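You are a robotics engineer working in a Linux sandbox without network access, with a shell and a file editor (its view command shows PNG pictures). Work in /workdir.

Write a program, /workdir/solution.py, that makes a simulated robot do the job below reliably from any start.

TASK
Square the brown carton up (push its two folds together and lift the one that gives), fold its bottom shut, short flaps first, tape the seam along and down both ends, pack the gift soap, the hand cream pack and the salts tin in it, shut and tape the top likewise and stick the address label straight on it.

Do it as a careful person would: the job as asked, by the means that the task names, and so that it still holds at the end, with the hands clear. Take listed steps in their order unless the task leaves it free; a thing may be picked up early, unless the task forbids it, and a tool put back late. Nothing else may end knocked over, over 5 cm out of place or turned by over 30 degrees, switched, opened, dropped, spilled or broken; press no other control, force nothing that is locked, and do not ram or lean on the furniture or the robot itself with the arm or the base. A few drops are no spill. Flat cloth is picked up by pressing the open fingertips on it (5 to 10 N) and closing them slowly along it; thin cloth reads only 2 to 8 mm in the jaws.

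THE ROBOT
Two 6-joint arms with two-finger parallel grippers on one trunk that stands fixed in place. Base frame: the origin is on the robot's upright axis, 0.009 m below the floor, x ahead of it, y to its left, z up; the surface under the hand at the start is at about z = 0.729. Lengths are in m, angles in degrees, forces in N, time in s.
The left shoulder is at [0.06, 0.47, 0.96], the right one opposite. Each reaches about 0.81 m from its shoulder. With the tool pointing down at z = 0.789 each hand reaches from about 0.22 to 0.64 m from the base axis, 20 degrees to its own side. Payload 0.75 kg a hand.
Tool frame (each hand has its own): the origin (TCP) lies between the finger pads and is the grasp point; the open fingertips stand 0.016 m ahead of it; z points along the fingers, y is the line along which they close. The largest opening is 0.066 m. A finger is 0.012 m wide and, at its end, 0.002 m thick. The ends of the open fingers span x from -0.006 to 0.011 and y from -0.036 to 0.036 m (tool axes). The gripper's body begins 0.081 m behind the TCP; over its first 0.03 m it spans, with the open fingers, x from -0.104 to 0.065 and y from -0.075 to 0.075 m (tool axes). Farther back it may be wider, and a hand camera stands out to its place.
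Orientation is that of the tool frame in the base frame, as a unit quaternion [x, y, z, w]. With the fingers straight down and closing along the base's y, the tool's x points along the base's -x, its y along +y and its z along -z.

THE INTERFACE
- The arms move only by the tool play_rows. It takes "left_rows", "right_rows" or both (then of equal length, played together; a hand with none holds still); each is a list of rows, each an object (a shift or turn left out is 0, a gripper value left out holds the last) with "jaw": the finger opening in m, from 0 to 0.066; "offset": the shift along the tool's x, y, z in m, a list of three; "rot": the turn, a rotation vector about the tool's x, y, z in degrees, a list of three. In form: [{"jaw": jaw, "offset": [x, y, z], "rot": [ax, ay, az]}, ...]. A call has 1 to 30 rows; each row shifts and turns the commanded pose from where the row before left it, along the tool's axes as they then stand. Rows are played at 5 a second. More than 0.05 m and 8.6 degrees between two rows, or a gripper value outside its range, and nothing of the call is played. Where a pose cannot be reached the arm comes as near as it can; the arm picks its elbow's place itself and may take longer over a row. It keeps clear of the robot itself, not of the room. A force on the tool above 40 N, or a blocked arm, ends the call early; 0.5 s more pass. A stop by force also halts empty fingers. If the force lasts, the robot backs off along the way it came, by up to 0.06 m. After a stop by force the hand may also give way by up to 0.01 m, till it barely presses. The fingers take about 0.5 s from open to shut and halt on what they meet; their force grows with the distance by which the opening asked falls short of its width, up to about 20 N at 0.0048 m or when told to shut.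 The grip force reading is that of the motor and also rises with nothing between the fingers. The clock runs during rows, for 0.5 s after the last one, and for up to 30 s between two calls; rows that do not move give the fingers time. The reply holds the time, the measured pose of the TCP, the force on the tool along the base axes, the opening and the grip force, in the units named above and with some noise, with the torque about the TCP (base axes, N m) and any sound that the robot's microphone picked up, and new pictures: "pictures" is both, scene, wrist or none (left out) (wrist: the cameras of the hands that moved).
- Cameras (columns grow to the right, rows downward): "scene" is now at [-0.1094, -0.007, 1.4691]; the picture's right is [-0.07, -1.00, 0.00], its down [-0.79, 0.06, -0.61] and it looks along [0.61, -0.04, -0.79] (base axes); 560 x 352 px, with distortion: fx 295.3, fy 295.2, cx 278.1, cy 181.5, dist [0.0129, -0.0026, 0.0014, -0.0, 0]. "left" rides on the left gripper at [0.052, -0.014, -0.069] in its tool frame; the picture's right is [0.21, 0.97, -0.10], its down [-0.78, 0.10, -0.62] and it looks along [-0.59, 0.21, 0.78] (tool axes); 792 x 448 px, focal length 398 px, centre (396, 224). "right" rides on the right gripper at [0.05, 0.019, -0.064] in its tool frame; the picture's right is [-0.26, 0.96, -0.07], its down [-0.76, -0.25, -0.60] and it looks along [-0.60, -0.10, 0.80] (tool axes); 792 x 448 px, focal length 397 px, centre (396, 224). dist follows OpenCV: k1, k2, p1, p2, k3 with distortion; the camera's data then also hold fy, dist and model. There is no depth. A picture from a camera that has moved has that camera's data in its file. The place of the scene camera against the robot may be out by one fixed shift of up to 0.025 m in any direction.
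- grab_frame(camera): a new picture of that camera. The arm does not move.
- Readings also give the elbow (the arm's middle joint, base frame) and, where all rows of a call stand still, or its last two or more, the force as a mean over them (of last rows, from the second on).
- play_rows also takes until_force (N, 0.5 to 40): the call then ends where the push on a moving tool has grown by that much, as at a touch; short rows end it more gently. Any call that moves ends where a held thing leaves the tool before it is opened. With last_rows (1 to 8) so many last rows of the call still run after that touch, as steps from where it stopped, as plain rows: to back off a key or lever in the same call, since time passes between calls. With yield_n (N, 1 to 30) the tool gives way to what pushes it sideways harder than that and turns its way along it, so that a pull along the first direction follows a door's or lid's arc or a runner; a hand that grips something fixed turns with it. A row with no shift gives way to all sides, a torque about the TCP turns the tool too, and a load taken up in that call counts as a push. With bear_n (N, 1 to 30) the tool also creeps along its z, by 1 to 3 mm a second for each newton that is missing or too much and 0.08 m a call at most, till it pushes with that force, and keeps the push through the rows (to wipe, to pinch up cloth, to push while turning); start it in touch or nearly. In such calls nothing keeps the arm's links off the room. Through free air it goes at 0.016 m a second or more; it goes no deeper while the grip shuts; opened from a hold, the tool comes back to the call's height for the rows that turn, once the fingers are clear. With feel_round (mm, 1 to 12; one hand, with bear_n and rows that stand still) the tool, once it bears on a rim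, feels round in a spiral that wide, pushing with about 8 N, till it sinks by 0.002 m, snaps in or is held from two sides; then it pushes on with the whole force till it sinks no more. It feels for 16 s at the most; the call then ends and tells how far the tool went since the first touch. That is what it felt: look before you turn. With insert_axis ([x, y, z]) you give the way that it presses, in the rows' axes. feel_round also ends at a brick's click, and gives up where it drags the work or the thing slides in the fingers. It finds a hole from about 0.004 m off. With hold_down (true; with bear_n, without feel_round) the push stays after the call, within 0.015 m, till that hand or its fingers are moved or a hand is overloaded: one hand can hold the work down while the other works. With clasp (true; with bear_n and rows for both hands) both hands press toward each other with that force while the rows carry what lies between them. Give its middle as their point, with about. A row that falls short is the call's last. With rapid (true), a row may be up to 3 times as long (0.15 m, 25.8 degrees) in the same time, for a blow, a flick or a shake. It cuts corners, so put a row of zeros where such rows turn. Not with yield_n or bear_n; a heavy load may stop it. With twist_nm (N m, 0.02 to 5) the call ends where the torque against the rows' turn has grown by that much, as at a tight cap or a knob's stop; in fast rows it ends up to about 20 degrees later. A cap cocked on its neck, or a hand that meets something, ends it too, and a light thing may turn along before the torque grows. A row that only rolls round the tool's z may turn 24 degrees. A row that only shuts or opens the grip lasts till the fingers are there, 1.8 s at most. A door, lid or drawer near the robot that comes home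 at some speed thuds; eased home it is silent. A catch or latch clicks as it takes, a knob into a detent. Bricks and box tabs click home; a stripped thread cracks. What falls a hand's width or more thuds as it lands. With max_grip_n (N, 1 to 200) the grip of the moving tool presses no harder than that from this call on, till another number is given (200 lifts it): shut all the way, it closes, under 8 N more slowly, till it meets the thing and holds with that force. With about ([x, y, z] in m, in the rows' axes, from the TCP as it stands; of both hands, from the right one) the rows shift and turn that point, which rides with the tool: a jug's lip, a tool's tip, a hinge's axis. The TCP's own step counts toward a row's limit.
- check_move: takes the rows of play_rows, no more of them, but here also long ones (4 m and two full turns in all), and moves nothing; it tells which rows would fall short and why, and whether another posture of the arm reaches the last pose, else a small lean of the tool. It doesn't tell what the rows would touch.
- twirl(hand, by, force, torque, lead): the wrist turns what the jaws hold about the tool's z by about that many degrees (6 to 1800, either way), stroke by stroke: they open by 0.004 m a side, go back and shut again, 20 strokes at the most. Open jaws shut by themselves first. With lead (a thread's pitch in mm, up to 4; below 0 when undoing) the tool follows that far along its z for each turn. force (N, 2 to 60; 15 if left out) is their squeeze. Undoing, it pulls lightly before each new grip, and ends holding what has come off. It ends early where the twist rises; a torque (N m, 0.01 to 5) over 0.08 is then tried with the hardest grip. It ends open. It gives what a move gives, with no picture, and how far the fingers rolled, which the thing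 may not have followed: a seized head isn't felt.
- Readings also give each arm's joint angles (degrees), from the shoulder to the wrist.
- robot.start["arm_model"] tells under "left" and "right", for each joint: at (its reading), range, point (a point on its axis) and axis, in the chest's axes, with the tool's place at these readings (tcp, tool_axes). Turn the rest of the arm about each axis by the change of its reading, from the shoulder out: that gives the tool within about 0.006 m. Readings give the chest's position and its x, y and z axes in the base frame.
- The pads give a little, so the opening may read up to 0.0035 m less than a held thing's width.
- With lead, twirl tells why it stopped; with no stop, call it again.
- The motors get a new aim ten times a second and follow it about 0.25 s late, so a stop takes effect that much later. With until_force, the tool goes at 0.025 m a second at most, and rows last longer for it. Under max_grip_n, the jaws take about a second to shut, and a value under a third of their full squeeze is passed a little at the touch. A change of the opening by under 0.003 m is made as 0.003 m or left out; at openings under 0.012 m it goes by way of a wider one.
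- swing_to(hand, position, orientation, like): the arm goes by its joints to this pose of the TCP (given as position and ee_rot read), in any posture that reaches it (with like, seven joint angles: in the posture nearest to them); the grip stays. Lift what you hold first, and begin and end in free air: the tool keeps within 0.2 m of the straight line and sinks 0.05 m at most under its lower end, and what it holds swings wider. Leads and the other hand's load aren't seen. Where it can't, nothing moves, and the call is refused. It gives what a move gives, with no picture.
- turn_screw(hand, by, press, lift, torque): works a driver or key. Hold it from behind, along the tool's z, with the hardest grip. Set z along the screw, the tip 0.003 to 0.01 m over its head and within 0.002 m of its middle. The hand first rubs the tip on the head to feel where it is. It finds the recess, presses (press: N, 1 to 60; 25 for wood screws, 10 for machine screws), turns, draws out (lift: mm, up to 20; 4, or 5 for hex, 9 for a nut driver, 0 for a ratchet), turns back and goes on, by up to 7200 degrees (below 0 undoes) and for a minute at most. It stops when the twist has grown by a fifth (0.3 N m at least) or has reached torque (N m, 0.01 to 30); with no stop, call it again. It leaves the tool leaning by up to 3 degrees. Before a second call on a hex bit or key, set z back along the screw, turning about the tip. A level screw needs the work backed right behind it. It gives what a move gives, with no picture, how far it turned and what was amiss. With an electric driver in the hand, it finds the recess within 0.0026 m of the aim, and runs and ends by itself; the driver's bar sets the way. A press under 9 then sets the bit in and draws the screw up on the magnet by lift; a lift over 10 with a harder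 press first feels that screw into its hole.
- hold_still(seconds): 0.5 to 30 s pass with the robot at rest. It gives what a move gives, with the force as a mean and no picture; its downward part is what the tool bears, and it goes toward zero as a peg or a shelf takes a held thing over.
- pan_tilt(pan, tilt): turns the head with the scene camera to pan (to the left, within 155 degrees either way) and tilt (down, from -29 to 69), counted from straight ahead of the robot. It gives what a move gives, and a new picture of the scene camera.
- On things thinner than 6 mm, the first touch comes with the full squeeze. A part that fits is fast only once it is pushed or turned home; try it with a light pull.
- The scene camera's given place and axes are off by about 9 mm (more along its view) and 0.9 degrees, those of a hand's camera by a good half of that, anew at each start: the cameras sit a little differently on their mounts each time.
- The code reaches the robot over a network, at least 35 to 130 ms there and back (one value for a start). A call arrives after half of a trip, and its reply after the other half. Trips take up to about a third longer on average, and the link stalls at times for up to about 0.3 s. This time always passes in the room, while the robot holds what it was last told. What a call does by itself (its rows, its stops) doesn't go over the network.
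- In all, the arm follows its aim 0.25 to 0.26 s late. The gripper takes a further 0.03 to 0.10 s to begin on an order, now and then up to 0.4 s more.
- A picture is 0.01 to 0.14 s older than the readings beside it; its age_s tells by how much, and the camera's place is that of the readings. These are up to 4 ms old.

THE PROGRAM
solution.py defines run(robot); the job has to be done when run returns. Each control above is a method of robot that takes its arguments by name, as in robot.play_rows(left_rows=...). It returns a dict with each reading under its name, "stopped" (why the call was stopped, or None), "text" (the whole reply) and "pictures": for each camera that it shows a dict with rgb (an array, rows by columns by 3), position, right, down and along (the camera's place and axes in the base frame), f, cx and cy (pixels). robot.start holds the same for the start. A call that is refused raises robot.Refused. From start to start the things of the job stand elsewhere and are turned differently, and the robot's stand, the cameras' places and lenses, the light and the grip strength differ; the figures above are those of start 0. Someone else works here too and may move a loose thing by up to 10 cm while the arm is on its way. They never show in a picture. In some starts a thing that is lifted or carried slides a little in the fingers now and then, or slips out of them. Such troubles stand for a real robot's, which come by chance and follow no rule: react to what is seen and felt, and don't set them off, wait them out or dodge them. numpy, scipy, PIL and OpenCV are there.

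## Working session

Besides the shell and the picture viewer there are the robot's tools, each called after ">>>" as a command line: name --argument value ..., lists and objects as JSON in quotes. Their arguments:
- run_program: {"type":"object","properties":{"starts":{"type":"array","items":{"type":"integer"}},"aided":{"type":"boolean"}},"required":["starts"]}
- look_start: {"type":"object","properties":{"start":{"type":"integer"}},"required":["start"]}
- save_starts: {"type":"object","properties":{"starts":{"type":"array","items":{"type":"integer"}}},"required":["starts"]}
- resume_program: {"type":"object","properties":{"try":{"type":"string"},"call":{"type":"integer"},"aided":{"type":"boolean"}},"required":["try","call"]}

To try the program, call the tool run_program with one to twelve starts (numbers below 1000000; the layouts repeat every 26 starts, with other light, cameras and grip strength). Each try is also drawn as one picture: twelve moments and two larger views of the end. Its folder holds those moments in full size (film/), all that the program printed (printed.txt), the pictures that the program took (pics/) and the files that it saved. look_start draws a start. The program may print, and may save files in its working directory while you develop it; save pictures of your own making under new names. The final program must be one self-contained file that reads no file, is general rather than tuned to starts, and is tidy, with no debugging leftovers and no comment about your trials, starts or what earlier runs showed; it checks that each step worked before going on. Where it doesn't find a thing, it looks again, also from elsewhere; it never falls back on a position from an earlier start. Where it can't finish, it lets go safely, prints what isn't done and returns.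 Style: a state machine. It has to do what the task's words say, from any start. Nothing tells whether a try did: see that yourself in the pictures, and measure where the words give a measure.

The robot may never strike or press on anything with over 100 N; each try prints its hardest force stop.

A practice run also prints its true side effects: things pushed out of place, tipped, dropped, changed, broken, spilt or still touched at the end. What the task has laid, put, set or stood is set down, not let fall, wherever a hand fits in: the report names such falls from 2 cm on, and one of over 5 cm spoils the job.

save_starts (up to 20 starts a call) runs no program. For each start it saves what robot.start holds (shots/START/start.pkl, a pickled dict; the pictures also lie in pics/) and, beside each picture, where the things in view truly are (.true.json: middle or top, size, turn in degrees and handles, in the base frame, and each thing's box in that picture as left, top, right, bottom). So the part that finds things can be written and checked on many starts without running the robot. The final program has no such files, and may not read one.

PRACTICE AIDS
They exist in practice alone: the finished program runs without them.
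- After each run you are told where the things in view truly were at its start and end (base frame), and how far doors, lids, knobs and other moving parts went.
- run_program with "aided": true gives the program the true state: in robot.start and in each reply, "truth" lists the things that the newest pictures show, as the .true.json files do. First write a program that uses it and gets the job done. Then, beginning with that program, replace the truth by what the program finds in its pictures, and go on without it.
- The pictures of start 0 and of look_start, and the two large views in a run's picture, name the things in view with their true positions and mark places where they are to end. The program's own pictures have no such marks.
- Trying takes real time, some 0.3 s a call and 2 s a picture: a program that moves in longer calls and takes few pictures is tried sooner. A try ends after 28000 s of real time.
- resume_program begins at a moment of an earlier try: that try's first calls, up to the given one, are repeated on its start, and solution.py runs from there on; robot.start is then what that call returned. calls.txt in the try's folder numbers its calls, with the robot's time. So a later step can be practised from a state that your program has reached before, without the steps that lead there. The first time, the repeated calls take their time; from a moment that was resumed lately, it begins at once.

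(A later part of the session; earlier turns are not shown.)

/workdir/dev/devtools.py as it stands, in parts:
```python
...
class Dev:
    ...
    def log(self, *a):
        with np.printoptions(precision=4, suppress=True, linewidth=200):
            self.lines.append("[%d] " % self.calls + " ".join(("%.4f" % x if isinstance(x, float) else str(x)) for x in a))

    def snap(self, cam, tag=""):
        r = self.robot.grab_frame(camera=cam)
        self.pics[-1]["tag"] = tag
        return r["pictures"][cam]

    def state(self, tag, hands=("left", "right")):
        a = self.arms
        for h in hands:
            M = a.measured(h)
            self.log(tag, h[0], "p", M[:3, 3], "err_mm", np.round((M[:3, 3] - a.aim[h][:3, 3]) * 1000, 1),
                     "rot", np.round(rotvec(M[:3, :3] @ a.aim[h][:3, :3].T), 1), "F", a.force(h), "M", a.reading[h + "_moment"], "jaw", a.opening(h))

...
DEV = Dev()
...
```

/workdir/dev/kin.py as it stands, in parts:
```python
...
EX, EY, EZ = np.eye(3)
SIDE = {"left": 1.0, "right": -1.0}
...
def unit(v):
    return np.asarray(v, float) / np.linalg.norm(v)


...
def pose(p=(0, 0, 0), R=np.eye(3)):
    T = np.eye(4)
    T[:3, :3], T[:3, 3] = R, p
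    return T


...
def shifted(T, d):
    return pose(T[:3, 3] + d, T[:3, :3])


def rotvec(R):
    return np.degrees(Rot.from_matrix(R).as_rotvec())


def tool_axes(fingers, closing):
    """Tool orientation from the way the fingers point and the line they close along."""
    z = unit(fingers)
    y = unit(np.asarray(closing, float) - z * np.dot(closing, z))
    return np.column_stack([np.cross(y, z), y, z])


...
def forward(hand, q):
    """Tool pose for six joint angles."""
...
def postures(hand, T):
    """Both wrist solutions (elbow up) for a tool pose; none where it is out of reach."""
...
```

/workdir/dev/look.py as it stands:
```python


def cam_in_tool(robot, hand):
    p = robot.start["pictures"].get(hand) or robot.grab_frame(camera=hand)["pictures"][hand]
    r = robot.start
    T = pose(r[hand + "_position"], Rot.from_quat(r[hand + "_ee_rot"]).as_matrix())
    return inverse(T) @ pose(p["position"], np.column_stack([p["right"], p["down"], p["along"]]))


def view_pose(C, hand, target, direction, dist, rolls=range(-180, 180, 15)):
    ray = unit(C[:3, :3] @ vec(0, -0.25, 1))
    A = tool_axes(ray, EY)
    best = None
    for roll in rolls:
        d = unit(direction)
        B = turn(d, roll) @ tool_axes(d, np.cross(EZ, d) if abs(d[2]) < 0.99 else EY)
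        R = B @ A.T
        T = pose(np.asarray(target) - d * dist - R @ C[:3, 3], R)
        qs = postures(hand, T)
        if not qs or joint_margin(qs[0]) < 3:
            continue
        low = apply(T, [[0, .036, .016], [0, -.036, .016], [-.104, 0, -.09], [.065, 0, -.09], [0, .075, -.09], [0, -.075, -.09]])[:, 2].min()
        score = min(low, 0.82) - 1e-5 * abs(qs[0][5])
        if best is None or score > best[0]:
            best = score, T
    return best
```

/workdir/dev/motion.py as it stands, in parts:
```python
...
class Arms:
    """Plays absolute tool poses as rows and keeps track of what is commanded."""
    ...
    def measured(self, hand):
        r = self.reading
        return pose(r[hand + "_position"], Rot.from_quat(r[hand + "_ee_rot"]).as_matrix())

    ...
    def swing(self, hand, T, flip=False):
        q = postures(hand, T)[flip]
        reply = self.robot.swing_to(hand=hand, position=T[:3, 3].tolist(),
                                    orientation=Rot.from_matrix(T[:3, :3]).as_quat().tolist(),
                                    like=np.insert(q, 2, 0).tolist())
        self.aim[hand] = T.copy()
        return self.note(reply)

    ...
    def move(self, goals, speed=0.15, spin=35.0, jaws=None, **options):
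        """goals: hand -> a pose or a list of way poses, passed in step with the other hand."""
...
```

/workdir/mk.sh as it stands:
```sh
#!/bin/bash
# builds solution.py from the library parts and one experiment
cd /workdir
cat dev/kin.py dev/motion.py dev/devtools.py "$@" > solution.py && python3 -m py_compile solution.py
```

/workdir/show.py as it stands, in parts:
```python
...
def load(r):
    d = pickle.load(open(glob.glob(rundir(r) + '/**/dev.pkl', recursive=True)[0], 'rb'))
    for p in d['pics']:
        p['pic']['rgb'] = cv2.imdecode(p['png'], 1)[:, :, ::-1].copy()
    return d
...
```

View /workdir/tmp/a.png

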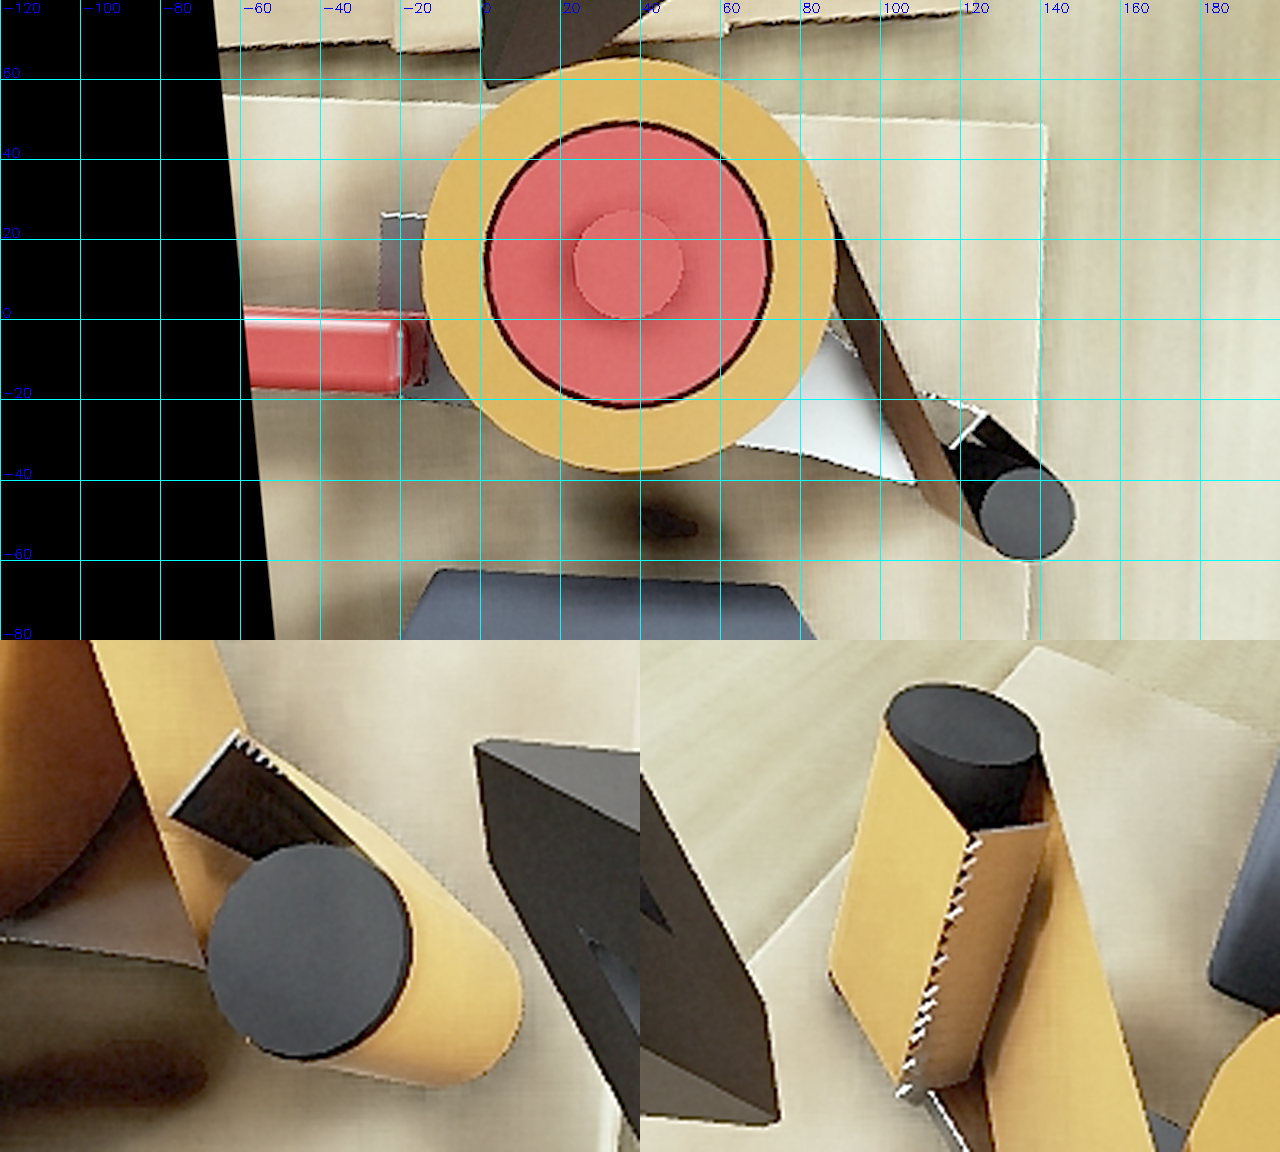

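```bash
cd /workdir; cat >> dev/look.py <<'E'


def tr(name):
    return DEV.truth.get(name) or DEV.truth.get("brown carton " + name)


def angles(tag=""):
    DEV.log(tag, {k.replace("brown carton ", "").replace(" flap", ""): v["now"] for k, v in DEV.fresh.items() if "now" in v},
            [(v["centre"], v["yaw"], v["tilt"]) for k, v in DEV.fresh.items() if k == "brown carton"])
E
cat > dev/x2.py <<'E'


def experiment(robot):
    A = Arms(robot); DEV.arms = A
    p = robot.pan_tilt(pan=0, tilt=50)["pictures"]["scene"]
    A.swing("right", pose((0.3, -0.4, 1.0), tool_axes(-EZ, EY)))
    c = p["position"] + 0.36 * p["along"]
    for closing in (p["along"], p["down"], -p["down"]):
        try:
            A.swing("left", pose(c - 0.08 * EY, tool_axes(-EY, closing)))
            DEV.snap("scene")
        except Exception as e:
            DEV.log(e)
    Pr = np.array(tr("back wall")["pivot"]); Pm = np.array(tr("left wall")["pivot"])
    u = unit((Pm - Pr) * [1, 1, 0]); w = np.cross(u, EZ)
    z0 = tr("order tray")["foot_top_z"][0]
    Pr[2] = z0
    Pl = Pr + 0.37 * u
    def tip(p, R, off=(0, 0, 0.016)):
        return pose(p - R @ off, R)
    RL = tool_axes(-EZ * math.cos(0.6) - u * math.sin(0.6), w)
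    RR = tool_axes(-EZ * math.cos(0.6) + u * math.sin(0.6), -w)
    L0 = tip(Pl + 0.02 * u + 0.008 * EZ, RL); R0 = tip(Pr - 0.02 * u + 0.008 * EZ - 0.02 * w, RR)
    A.swing("left", shifted(L0, 0.1 * EZ)); A.swing("right", shifted(R0, 0.1 * EZ))
    A.move({"left": shifted(L0, 0.02 * EZ), "right": shifted(R0, 0.02 * EZ)}, jaws={"left": 0.05, "right": 0.0}); DEV.state("above")
    for h, T in (("left", L0), ("right", R0)):
        for k in range(8):
            A.move({h: shifted(T, (0.012 - 0.004 * k) * EZ)}); DEV.state("down", [h])
    DEV.snap("left"); DEV.snap("right"); DEV.snap("scene")
E
./mk.sh dev/look.py dev/x2.py
```

```text
(no output)
```

>>> run_program --starts '[19]' --aided true

```text
start 19: the program ran to its end; ended at 33 s after 30 calls; force stops 5, the hardest at 51 N; side effects: parcel gun is still touched; picture: runs/006_start19/film.png
truly, at the start (base frame, m): brown carton middle [0.35, 0.069, 0.729], turned -87.0 degrees; gift soap middle [0.319, 0.418, 0.749], turned 69.0 degrees; brown carton inside top [0.306, 0.066, 0.806], turned -87.0 degrees; hand cream pack middle [0.413, 0.371, 0.75], turned 53.0 degrees; salts tin middle [0.483, 0.356, 0.754], turned -176.0 degrees; address label middle [0.461, -0.417, 0.811], turned -81.0 degrees; brown carton back wall middle [0.359, -0.081, 0.738], turned to 178.0 degrees (shut 90.0, open 0.0); order tray middle [0.399, 0.384, 0.733], turned -110.0 degrees; brown carton left wall middle [0.348, 0.104, 0.736], turned to 2.0 degrees (shut 90.0, open 0.0); brown carton back bottom flap middle [0.27, -0.086, 0.738], turned to 0.0 degrees (shut 90.0, open 0.0); brown carton back top flap middle [0.448, -0.075, 0.738], turned to 0.0 degrees (shut 90.0, open 0.0); brown carton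 front bottom flap middle [0.261, 0.064, 0.729], turned to 0.0 degrees (shut 90.0, open 0.0); brown carton front top flap middle [0.439, 0.074, 0.729], turned to 0.0 degrees (shut 90.0, open 0.0); brown carton left bottom flap middle [0.263, 0.099, 0.736], turned to 0.0 degrees (shut 90.0, open 0.0); brown carton left top flap middle [0.433, 0.109, 0.736], turned to 0.0 degrees (shut 90.0, open 0.0); red tape gun middle [0.431, -0.274, 0.764], turned 9.0 degrees
truly, at the end (base frame, m): brown carton middle [0.35, 0.069, 0.729], turned -87.0 degrees; gift soap middle [0.319, 0.418, 0.749], turned 69.0 degrees; brown carton inside top [0.306, 0.066, 0.806], turned -87.0 degrees; hand cream pack middle [0.413, 0.371, 0.75], turned 53.0 degrees; salts tin middle [0.483, 0.356, 0.754], turned -176.0 degrees; address label middle [0.461, -0.417, 0.811], turned -81.0 degrees; brown carton right wall middle [0.361, -0.116, 0.732], turned to 2.0 degrees (shut 90.0, open 0.0); brown carton left wall middle [0.348, 0.104, 0.736], turned to 2.0 degrees (shut 90.0, open 0.0); brown carton right bottom flap middle [0.277, -0.121, 0.732], turned to -0.0 degrees (shut 90.0, open 0.0); red tape gun middle [0.435, -0.272, 0.768], turned 9.0 degrees; brown carton back wall middle [0.359, -0.081, 0.738], turned to 178.0 degrees (shut 90.0, open 0.0); brown carton left bottom flap middle [0.263, 0.099, 0.736], turned to 0.0 degrees (shut 90.0, open 0.0); brown carton left top flap middle [0.433, 0.109, 0.736], turned to 0.0 degrees (shut 90.0, open 0.0); brown carton right top flap middle [0.446, -0.11, 0.732], turned to -0.0 degrees (shut 90.0, open 0.0); brown carton back bottom flap middle [0.27, -0.086, 0.738], turned to 0.0 degrees (shut 90.0, open 0.0); tape board middle [0.445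, -0.348, 0.731], turned -81.0 degrees
truly, parts that move: brown carton back wall turns from 90 (shut) to 0 (open) degrees: 178 at the start, 178 to 178 on the way, 178 at the end; brown carton left wall turns from 90 (shut) to 0 (open) degrees: 2 at the start, 2 to 2 on the way, 2 at the end; brown carton back bottom flap turns from 90 (shut) to 0 (open) degrees: 0 at the start, 0 to 0 on the way, 0 at the end; brown carton back top flap turns from 90 (shut) to 0 (open) degrees: 0 at the start, 0 to 0 on the way, 0 at the end; brown carton front bottom flap turns from 90 (shut) to 0 (open) degrees: 0 at the start, 0 to 0 on the way, 0 at the end; brown carton front top flap turns from 90 (shut) to 0 (open) degrees: 0 at the start, 0 to 0 on the way, 0 at the end; brown carton left bottom flap turns from 90 (shut) to 0 (open) degrees: 0 at the start, 0 to 0 on the way, 0 at the end; brown carton left top flap turns from 90 (shut) to 0 (open) degrees: 0 at the start, 0 to 0 on the way, 0 at the end
```

```bash
cd /workdir; cat runs/006_start19/log.txt; ./show.py 6 4 5 6 7 8 9 --crop 80,70,480,296
```

```text
[11] above l p [0.3405 0.2094 0.767 ] err_mm [-1.9  1.1 -1.2] rot [ 0.5  0.5 -0.2] F [-2.1  0.9  5.4] M [-0.13, 0.19, -0.21] jaw 0.0499
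[11] above r p [ 0.3465 -0.2216  0.7643] err_mm [-1.3 -1.4 -3.9] rot [-0.1  0.4  0. ] F [-3.6 -0.8  4.4] M [0.25, 0.21, 0.12] jaw 0.0000
[12] down l p [0.3396 0.2103 0.7588] err_mm [-2.8  2.  -1.4] rot [ 0.4  0.5 -0.4] F [-3.6  1.9  5.1] M [-0.15, 0.16, -0.2] jaw 0.0499
[13] down l p [0.3386 0.2108 0.7542] err_mm [-3.8  2.5 -2. ] rot [ 0.5  0.7 -0.2] F [-5.2  2.1  5.8] M [-0.07, 0.08, -0.12] jaw 0.0499
[14] down l p [0.3391 0.2114 0.751 ] err_mm [-3.3  3.1 -1.2] rot [ 0.3  0.7 -0.1] F [-4.1  3.   6. ] M [-0.06, 0.08, -0.17] jaw 0.0499
[15] down l p [0.3387 0.2118 0.7474] err_mm [-3.7  3.5 -0.8] rot [ 0.3  0.7 -0.1] F [-7.1  5.2 12.6] M [0.25, 0.17, -0.16] jaw 0.0507
[16] down l p [0.3393 0.2118 0.7474] err_mm [-3.1  3.5  3.2] rot [-0.2  0.7  0. ] F [-10.6  13.4  27.4] M [0.59, 0.32, -0.13] jaw 0.0515
[17] stopped: stopped in row 1 (left hand): the force on the tool passed its limit at 48 N (the readings are from after the stop); the commanded pose is now the measured one
[17] down l p [0.3396 0.212  0.7475] err_mm [0. 0. 0.] rot [0. 0. 0.] F [-0.4  0.7 -0.3] M [0.11, -0.25, 0.11] jaw 0.0502
[18] stopped: stopped in row 1 (left hand): the force on the tool passed its limit at 49 N (the readings are from after the stop); the commanded pose is now the measured one
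[18] down l p [0.3411 0.2125 0.7477] err_mm [0. 0. 0.] rot [0. 0. 0.] F [-1.4  0.   0.8] M [-0.01, -0.01, 0.01] jaw 0.0502
[19] stopped: stopped in row 1 (left hand): the force on the tool passed its limit at 51 N (the readings are from after the stop); the commanded pose is now the measured one
[19] down l p [0.3418 0.2127 0.7475] err_mm [0. 0. 0.] rot [0. 0. 0.] F [-1.9  0.8 -0.1] M [0.01, -0.05, 0.06] jaw 0.0504
[20] down r p [ 0.3467 -0.2219  0.7588] err_mm [-1.1 -1.7 -1.4] rot [-0.2  0.2 -0.2] F [-3.6 -3.1  5.6] M [0.23, 0.23, 0.22] jaw 0.0000
[21] down r p [ 0.3463 -0.222   0.7554] err_mm [-1.5 -1.8 -0.8] rot [-0.2  0.4 -0.3] F [-6.3 -4.1  8.9] M [-0.1, 0.22, 0.16] jaw 0.0000
[22] down r p [ 0.3447 -0.2216  0.7512] err_mm [-3.1 -1.4 -1. ] rot [-0.   1.4 -1.2] F [-7.8 -4.3 11.2] M [-0.32, 0.14, -0.11] jaw 0.0000
[23] down r p [ 0.3446 -0.2213  0.7495] err_mm [-3.2 -1.1  1.3] rot [ 0.1  1.  -0.8] F [-11.   -6.4  19.9] M [-0.87, -0.15, -0.26] jaw 0.0000
[24] down r p [ 0.3449 -0.2214  0.7494] err_mm [-2.9 -1.2  5.2] rot [ 0.2  0.9 -0.9] F [-11.7 -11.3  31.3] M [-1.5, -0.06, -0.21] jaw 0.0000
[25] stopped: stopped in row 1 (right hand): the force on the tool passed its limit at 43 N (the readings are from after the stop); the commanded pose is now the measured one
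[25] down r p [ 0.3497 -0.2199  0.75  ] err_mm [0. 0. 0.] rot [0. 0. 0.] F [ 6.8  4.5 -1.3] M [-0.72, -0.16, 0.01] jaw 0.0000
[26] down r p [ 0.3532 -0.2196  0.7507] err_mm [ 5.4  0.6 14.5] rot [ 1.1  0.2 -2.4] F [-5.4 -6.2 33.6] M [-2.26, 0.14, -0.16] jaw 0.0000
[27] stopped: stopped in row 1 (right hand): the force on the tool passed its limit at 40 N (the readings are from after the stop); the commanded pose is now the measured one
[27] down r p [ 0.3546 -0.2188  0.7514] err_mm [0. 0. 0.] rot [0. 0. 0.] F [-2.3 -0.5  5.1] M [-1.15, -0.19, -0.28] jaw 0.0000
```

View /workdir/tmp/a.png

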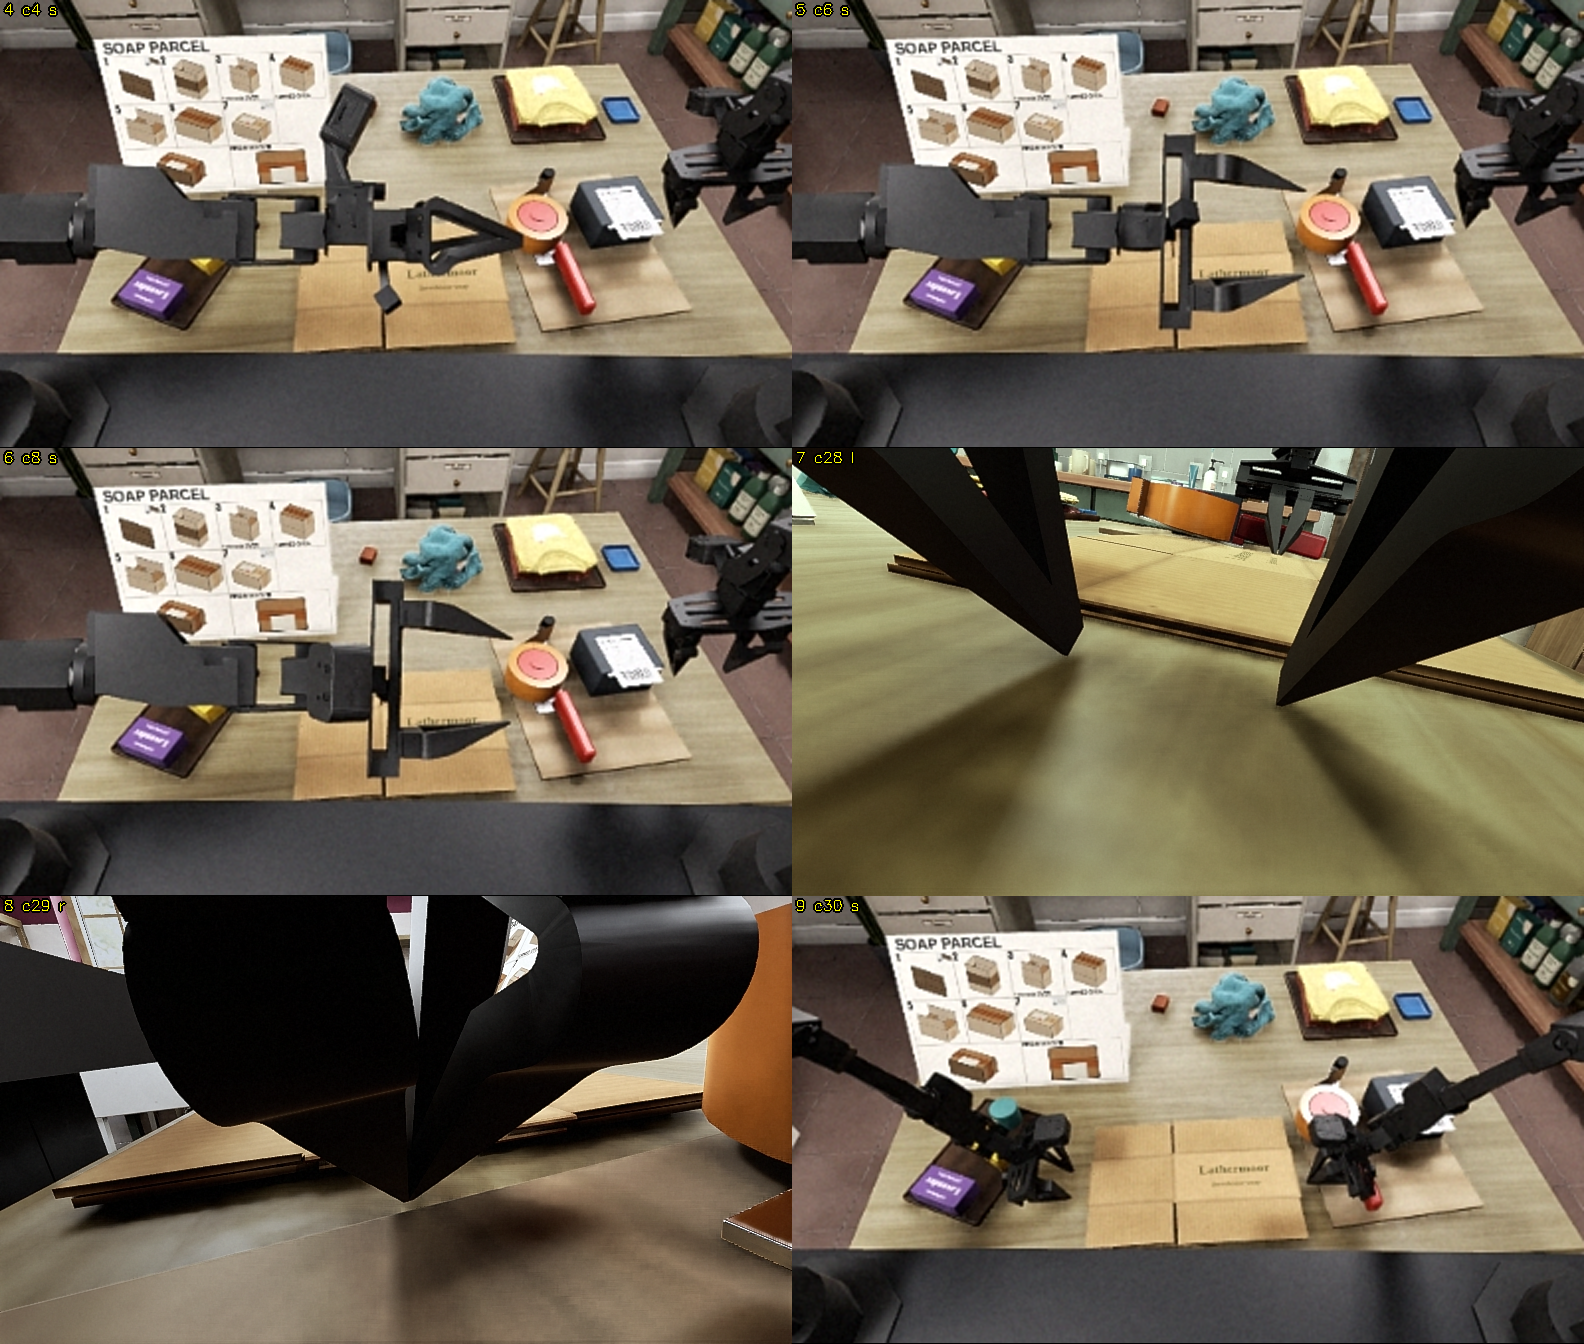

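```bash
cd /workdir; cat > tmp/k.py <<'E'
import sys; sys.path.insert(0,'.'); sys.path.insert(0,'dev')
from show import *; from kin import *
np.set_printoptions(precision=2,suppress=True,linewidth=200)
def jac(h,q):
    T=forward(h,q); J=[]
    for i in range(6):
        dq=np.zeros(6); dq[i]=1e-3; U=forward(h,q+dq)
        J.append(np.r_[U[:3,3]-T[:3,3],np.radians(rotvec(U[:3,:3]@T[:3,:3].T))]/np.radians(1e-3))
    return np.array(J).T
X=[];Y=[]
for run in (5,6):
  d=load(run)
  for r in d['rec']:
    for h in SIDE:
        rp=r['reply']; 
        if h+'_position' not in rp or rp['stopped']: continue
        M=pose(rp[h+'_position'],Rot.from_quat(rp[h+'_ee_rot']).as_matrix())
        if not postures(h,r['aim'][h]): continue
        q=np.delete(np.array(rp[h+'_joint angles']),2); qa=postures(h,r['aim'][h])[0]
        tau=jac(h,q).T@np.r_[rp[h+'_contact_force'],rp[h+'_moment']]
        X.append(q-qa);Y.append(tau)
        if run==6 and r['call']>10 or run==5 and h=='right' and r['call']<17: print(run,r['call'],h[0],q,q-qa,tau)
X=np.array(X);Y=np.array(Y)
for i in range(6): print(i,np.polyfit(np.radians(X[:,i]),Y[:,i],1),np.corrcoef(X[:,i],Y[:,i])[0,1])
E
python3 tmp/k.py
```

```text
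5 1 r [55.2 31.7 49.6  0.  99.3 54.9] [-0.06 -0.64  0.81  0.02 -0.39 -0.01] [-0.14  2.2   4.33 -0.14  2.93 -0.02]
5 2 r [ 55.2  35.7  34.9   0.  109.9  54.9] [-0.06 -0.27  0.35  0.02 -0.4  -0.01] [-0.43  2.28  4.41 -0.24  3.78  0.06]
5 3 r [25.3 30.1 85.8 -1.2 87.  -4.3] [ 0.18  2.04 -0.17 -0.04  0.33  0.47] [-0.47  0.25 -4.2  -0.2  -2.93  0.02]
5 4 r [25.3 32.  88.2 -1.2 81.1 -4.4] [ 0.18  0.43 -0.2  -0.03  0.36  0.25] [ 0.12 -1.58 -0.88  0.19  0.45  0.03]
5 6 r [25.3 30.  86.6 -1.2 86.4 -4.5] [ 0.18  1.94  0.63 -0.04 -0.27  0.27] [ 0.15  2.25  0.35  0.2  -1.28  0.03]
5 7 r [ 19.5  35.8  47.6   3.9 120.2   5.2] [ 0.14  0.19  1.05 -0.3  -0.59 -0.16] [ 0.02  1.28  3.99 -0.24  2.8   0.05]
5 8 r [ 19.5  36.2  55.    3.9 112.9   4.8] [ 0.14  1.35 -0.54 -0.01  0.32  0.09] [ 0.28 -0.99 -1.95  0.25 -0.94 -0.02]
5 10 r [ 19.5  36.5  46.8   4.  120.5   5.2] [ 0.14  0.89  0.25 -0.2  -0.29 -0.16] [ 0.33  0.75  3.67 -0.09  2.88  0.06]
5 11 r [ 28.2  60.6  26.  -17.  114.2  87.3] [-0.1   0.36  1.13  0.2  -0.12 -0.01] [-0.01  0.3   1.68  0.23  2.39 -0.07]
5 12 r [ 28.2  61.4  35.1 -16.4 105.9  89.9] [-0.1   1.54  1.84 -0.07 -0.75  0.13] [ 1.59 -1.2  -5.5  -0.13 -6.03 -0.03]
5 14 r [ 28.2  60.   27.2 -17.  113.2  87.7] [-0.1  -0.24  2.33  0.2  -1.12  0.39] [-1.29  1.51  3.33  0.01  3.54 -0.03]
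5 15 r [ -6.   35.8  78.7  32.3  78.5 -41.4] [ 0.13  2.22 -0.23 -0.38  0.37  0.4 ] [-1.81  0.47 -4.04  0.24 -3.25  0.01]
5 16 r [ -6.   37.7  80.6  33.1  73.8 -44.4] [ 0.13  0.68 -0.53 -0.36  0.39  0.57] [ 0.04 -1.91 -1.06  0.29  0.39 -0.03]
6 11 l [  28.4   25.9  128.7   78.7   29.2 -130.4] [ 0.02  0.11 -0.09 -1.17  0.02  1.14] [ 0.5  -1.46  0.09 -0.07  0.89 -0.06]
6 11 r [  24.8   27.6  126.2   70.4   33.9 -131.5] [-0.17  0.76 -0.04  0.15 -0.01 -0.48] [ 0.78 -0.81  0.89 -0.07  1.16  0.01]
6 12 l [  28.3   27.4  128.7   80.9   29.1 -133.3] [-0.08  0.08  0.08 -1.39  0.13  1.01] [ 0.6  -0.99  0.95 -0.26  0.94 -0.07]
6 12 r [  24.8   27.6  126.2   70.4   33.8 -131.3] [-0.17  0.76 -0.04  0.15 -0.11 -0.28] [ 0.34 -0.55  1.39 -0.3   0.96 -0.02]
6 13 l [  28.3   28.2  128.7   82.3   29.  -134.8] [-0.08  0.11  0.19 -1.18  0.11  0.88] [ 0.88 -0.96  1.49 -0.34  1.05 -0.05]
6 13 r [  24.8   27.6  126.2   70.4   33.8 -131.3] [-0.17  0.76 -0.04  0.15 -0.11 -0.28] [ 0.29 -0.8   1.09 -0.2   1.01 -0.01]
6 14 l [  28.2   28.9  128.7   83.4   29.  -136. ] [-0.18  0.03  0.3  -1.28  0.18  1.04] [ 0.39 -1.11  1.25 -0.36  0.8  -0.1 ]
6 14 r [  24.8   27.6  126.2   70.4   33.8 -131.3] [-0.17  0.76 -0.04  0.15 -0.11 -0.28] [ 0.31 -0.83  1.18 -0.24  1.03 -0.04]
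6 15 l [  28.1   29.5  128.7   84.7   28.9 -137.4] [-0.28 -0.14  0.43 -1.16  0.13  0.98] [ 0.54 -2.52  2.02 -0.54  1.24 -0.04]
6 15 r [  24.8   27.6  126.2   70.4   33.8 -131.3] [-0.17  0.76 -0.04  0.15 -0.11 -0.28] [ 0.17 -1.03  0.8  -0.13  0.97  0.  ]
6 16 l [  27.8   29.7  128.7   85.7   29.4 -138.6] [-0.58 -0.72  0.57 -1.33  0.67  1.12] [-0.89 -6.21  2.89 -0.74  1.67  0.06]
6 16 r [  24.8   27.6  126.2   70.4   33.8 -131.3] [-0.17  0.76 -0.04  0.15 -0.11 -0.28] [ 0.4  -0.88  0.81 -0.19  0.96 -0.04]
6 20 l [  27.1   30.   128.8   87.4   30.2 -140.4] [-0.03  0.05 -0.12 -0.12  0.02  0.16] [-0.07 -0.23  0.21  0.02  0.12  0.04]
6 20 r [  24.8   28.6  126.2   72.1   33.4 -133.3] [-0.17  0.28  0.13 -0.01 -0.09 -0.05] [ 0.22 -1.    1.17 -0.3   1.04 -0.06]
6 21 l [  27.1   30.   128.8   87.4   30.2 -140.4] [-0.03  0.05 -0.12 -0.12  0.02  0.16] [ 0.39  0.39  0.95 -0.11  0.3   0.07]
6 21 r [  24.8   29.1  126.2   72.9   33.3 -134.1] [-0.17  0.03  0.23 -0.15  0.    0.27] [ 0.55 -1.48  2.02 -0.5   1.34 -0.01]
6 22 l [  27.1   30.   128.8   87.8   30.2 -140.9] [-0.03  0.05 -0.12  0.28  0.02 -0.34] [-0.14 -0.29 -0.46  0.05  0.1  -0.03]
6 22 r [  24.9   29.9  126.2   74.    33.2 -134.1] [-0.07  0.08  0.34  0.02  0.09  1.38] [ 0.6  -1.95  2.36 -0.39  1.41  0.18]
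6 23 l [  27.1   30.   128.8   87.8   30.2 -140.9] [-0.03  0.05 -0.12  0.28  0.02 -0.34] [-0.08 -0.45 -0.51 -0.    0.16 -0.1 ]
6 23 r [  24.9   30.2  126.2   74.6   33.2 -135.2] [-0.07 -0.37  0.47 -0.31  0.25  1.39] [ 0.65 -4.33  2.61 -0.52  1.73  0.16]
6 24 l [  27.1   30.   128.8   87.8   30.2 -140.9] [-0.03  0.05 -0.12  0.28  0.02 -0.34] [-0.16 -0.32 -0.45 -0.01  0.11 -0.09]
6 24 r [  24.8   30.3  126.2   74.9   33.3 -135.7] [-0.17 -1.03  0.6  -0.94  0.51  2.  ] [-0.52 -7.55  2.32 -0.68  1.87  0.2 ]
6 26 l [  27.1   30.   128.8   87.8   30.2 -140.9] [-0.03  0.05 -0.12  0.28  0.02 -0.34] [-0.02 -0.18 -0.38 -0.03  0.12 -0.1 ]
6 26 r [  24.5   30.6  125.6   77.5   33.1 -137.2] [-0.47 -2.24  0.3  -0.19  0.59  2.7 ] [-0.63 -9.85 -1.27 -0.02  1.27  0.24]
0 [-4.82  0.1 ] -0.021960841429015568
1 [90.89 -1.07] 0.6129774605643719
2 [75.59  0.03] 0.33912278704799287
3 [ 8.48 -0.05] 0.30837660996387234
4 [-21.47   0.18] -0.07820826822815219
5 [1.21 0.  ] 0.2295768282323563
```

```bash
cd /workdir; cat >> dev/look.py <<'E'


def tip(p, R, off=(0, 0, 0.016)):
    return pose(p - R @ np.asarray(off, float), R)


def lean(u, deg):
    return -EZ * math.cos(math.radians(deg)) + u * math.sin(math.radians(deg))
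E
cat > dev/x2.py <<'E'


def experiment(robot):
    A = Arms(robot); DEV.arms = A
    p = robot.pan_tilt(pan=0, tilt=50)["pictures"]["scene"]
    Pr = np.array(tr("back wall")["pivot"]); Pm = np.array(tr("left wall")["pivot"])
    u = unit((Pm - Pr) * [1, 1, 0]); w = np.cross(u, EZ)
    z0 = tr("order tray")["foot_top_z"][0]
    Pr[2] = z0
    Pl = Pr + 0.37 * u
    RL = tool_axes(lean(-u, 35), w)
    RD = tool_axes(-EZ, u)
    L0 = tip(Pl + 0.022 * u + 0.008 * EZ, RL)
    D0 = tip(Pr + 0.10 * u + 0.03 * EZ, RD)
    A.swing("left", shifted(L0, 0.1 * EZ)); A.swing("right", shifted(D0, 0.1 * EZ))
    A.move({"left": shifted(L0, 0.02 * EZ), "right": D0}, jaws={"left": 0.05}); DEV.state("above")
    r = A.move({"left": shifted(L0, -0.01 * EZ)}, until_force=8, speed=0.02); DEV.state("touch", ["left"])
    r = A.move({"right": shifted(D0, -0.03 * EZ)}, until_force=8, speed=0.02); DEV.state("touch", ["right"]); angles()
    r = A.move({"right": shifted(A.aim["right"], 0.02 * u)}, bear_n=4, speed=0.02); DEV.state("drag", ["right"]); angles(); DEV.log(r["text"][:300])
    A.aim["right"] = A.measured("right")
    A.move({"right": shifted(A.aim["right"], 0.04 * EZ)})
    Pr = np.array(tr("back wall")["pivot"]); Pr[2] = z0
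    OUT = (0, -0.033, 0.016)
    R0 = tip(Pr - 0.012 * u - 0.015 * w + 0.002 * EZ, tool_axes(lean(u, 20), u), OUT)
    A.move({"right": [shifted(R0, 0.05 * EZ), shifted(R0, 0.015 * EZ)]}); DEV.state("over", ["right"])
    A.move({"right": shifted(R0, -0.01 * EZ)}, until_force=8, speed=0.02); DEV.state("touch", ["right"])
    A.move({"right": shifted(A.aim["right"], 0.001 * EZ)})
    for k in range(4):
        A.move({"right": shifted(A.aim["right"], 0.004 * u)}); DEV.state("push"); angles()
    DEV.snap("right"); DEV.snap("scene")
    H = Pr + 0.15 * u + 0.003 * EZ
    for a in (3, 6, 10, 20, 30, 45, 60, 75, 90):
        d = -u * math.cos(math.radians(a)) + EZ * math.sin(math.radians(a))
        rad = np.interp(a, [0, 10, 20], [0.147, 0.143, 0.13])
        A.move({"right": tip(H + rad * d - 0.015 * w, tool_axes(lean(u, np.interp(a, [0, 20], [20, 45])), u), OUT)}, speed=0.05); DEV.state("lift %d" % a); angles()
    DEV.snap("right"); DEV.snap("scene")
    A.move({"right": shifted(A.aim["right"], -0.08 * u + 0.06 * EZ)}, speed=0.05); angles("free")
    robot.hold_still(seconds=5); angles("later")
    DEV.snap("right"); DEV.snap("scene"); angles()
E
./mk.sh dev/look.py dev/x2.py
```

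```text
(no output)
```

>>> run_program --starts '[19]' --aided true

```text
start 19: the program ran to its end; ended at 41 s after 32 calls; force stops 0; side effects: none; picture: runs/007_start19/film.png
truly, at the start (base frame, m): brown carton middle [0.35, 0.069, 0.729], turned -87.0 degrees; gift soap middle [0.319, 0.418, 0.749], turned 69.0 degrees; brown carton inside top [0.306, 0.066, 0.806], turned -87.0 degrees; hand cream pack middle [0.413, 0.371, 0.75], turned 53.0 degrees; salts tin middle [0.483, 0.356, 0.754], turned -176.0 degrees; address label middle [0.461, -0.417, 0.811], turned -81.0 degrees; brown carton back wall middle [0.359, -0.081, 0.738], turned to 178.0 degrees (shut 90.0, open 0.0); order tray middle [0.399, 0.384, 0.733], turned -110.0 degrees; brown carton left wall middle [0.348, 0.104, 0.736], turned to 2.0 degrees (shut 90.0, open 0.0); brown carton back bottom flap middle [0.27, -0.086, 0.738], turned to 0.0 degrees (shut 90.0, open 0.0); brown carton back top flap middle [0.448, -0.075, 0.738], turned to 0.0 degrees (shut 90.0, open 0.0); brown carton front bottom flap middle [0.261, 0.064, 0.729], turned to 0.0 degrees (shut 90.0, open 0.0); brown carton front top flap middle [0.439, 0.074, 0.729], turned to 0.0 degrees (shut 90.0, open 0.0); brown carton left bottom flap middle [0.263, 0.099, 0.736], turned to 0.0 degrees (shut 90.0, open 0.0); brown carton left top flap middle [0.433, 0.109, 0.736], turned to 0.0 degrees (shut 90.0, open 0.0); red tape gun middle [0.431, -0.274, 0.764], turned 9.0 degrees
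truly, at the end (base frame, m): brown carton middle [0.351, 0.081, 0.729], turned -86.0 degrees; gift soap middle [0.319, 0.418, 0.749], turned 69.0 degrees; brown carton inside top [0.307, 0.078, 0.806], turned -86.0 degrees; hand cream pack middle [0.413, 0.371, 0.75], turned 53.0 degrees; salts tin middle [0.483, 0.356, 0.754], turned -176.0 degrees; address label middle [0.461, -0.417, 0.811], turned -81.0 degrees; brown carton left wall middle [0.349, 0.116, 0.736], turned to 2.0 degrees (shut 90.0, open 0.0); brown carton left bottom flap middle [0.264, 0.111, 0.736], turned to 0.0 degrees (shut 90.0, open 0.0); brown carton left top flap middle [0.434, 0.121, 0.736], turned to 0.0 degrees (shut 90.0, open 0.0); brown carton front bottom flap middle [0.262, 0.076, 0.729], turned to 0.0 degrees (shut 90.0, open 0.0); brown carton front top flap middle [0.44, 0.087, 0.729], turned to 0.0 degrees (shut 90.0, open 0.0); order tray middle [0.399, 0.384, 0.733], turned -110.0 degrees; brown carton back wall middle [0.36, -0.068, 0.738], turned to 178.0 degrees (shut 90.0, open 0.0); brown carton back bottom flap middle [0.272, -0.074, 0.738], turned to 0.0 degrees (shut 90.0, open 0.0); brown carton back top flap middle [0.449, -0.063, 0.738], turned to 0.0 degrees (shut 90.0, open 0.0); red tape gun middle [0.431, -0.274, 0.764], turned 9.0 degrees
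truly, parts that move: brown carton back wall turns from 90 (shut) to 0 (open) degrees: 178 at the start, 178 to 178 on the way, 178 at the end; brown carton left wall turns from 90 (shut) to 0 (open) degrees: 2 at the start, 2 to 2 on the way, 2 at the end; brown carton back bottom flap turns from 90 (shut) to 0 (open) degrees: 0 at the start, 0 to 0 on the way, 0 at the end; brown carton back top flap turns from 90 (shut) to 0 (open) degrees: 0 at the start, 0 to 0 on the way, 0 at the end; brown carton front bottom flap turns from 90 (shut) to 0 (open) degrees: 0 at the start, 0 to 0 on the way, 0 at the end; brown carton front top flap turns from 90 (shut) to 0 (open) degrees: 0 at the start, 0 to 0 on the way, 0 at the end; brown carton left bottom flap turns from 90 (shut) to 0 (open) degrees: 0 at the start, 0 to 0 on the way, 0 at the end; brown carton left top flap turns from 90 (shut) to 0 (open) degrees: 0 at the start, 0 to 0 on the way, 0 at the end
```

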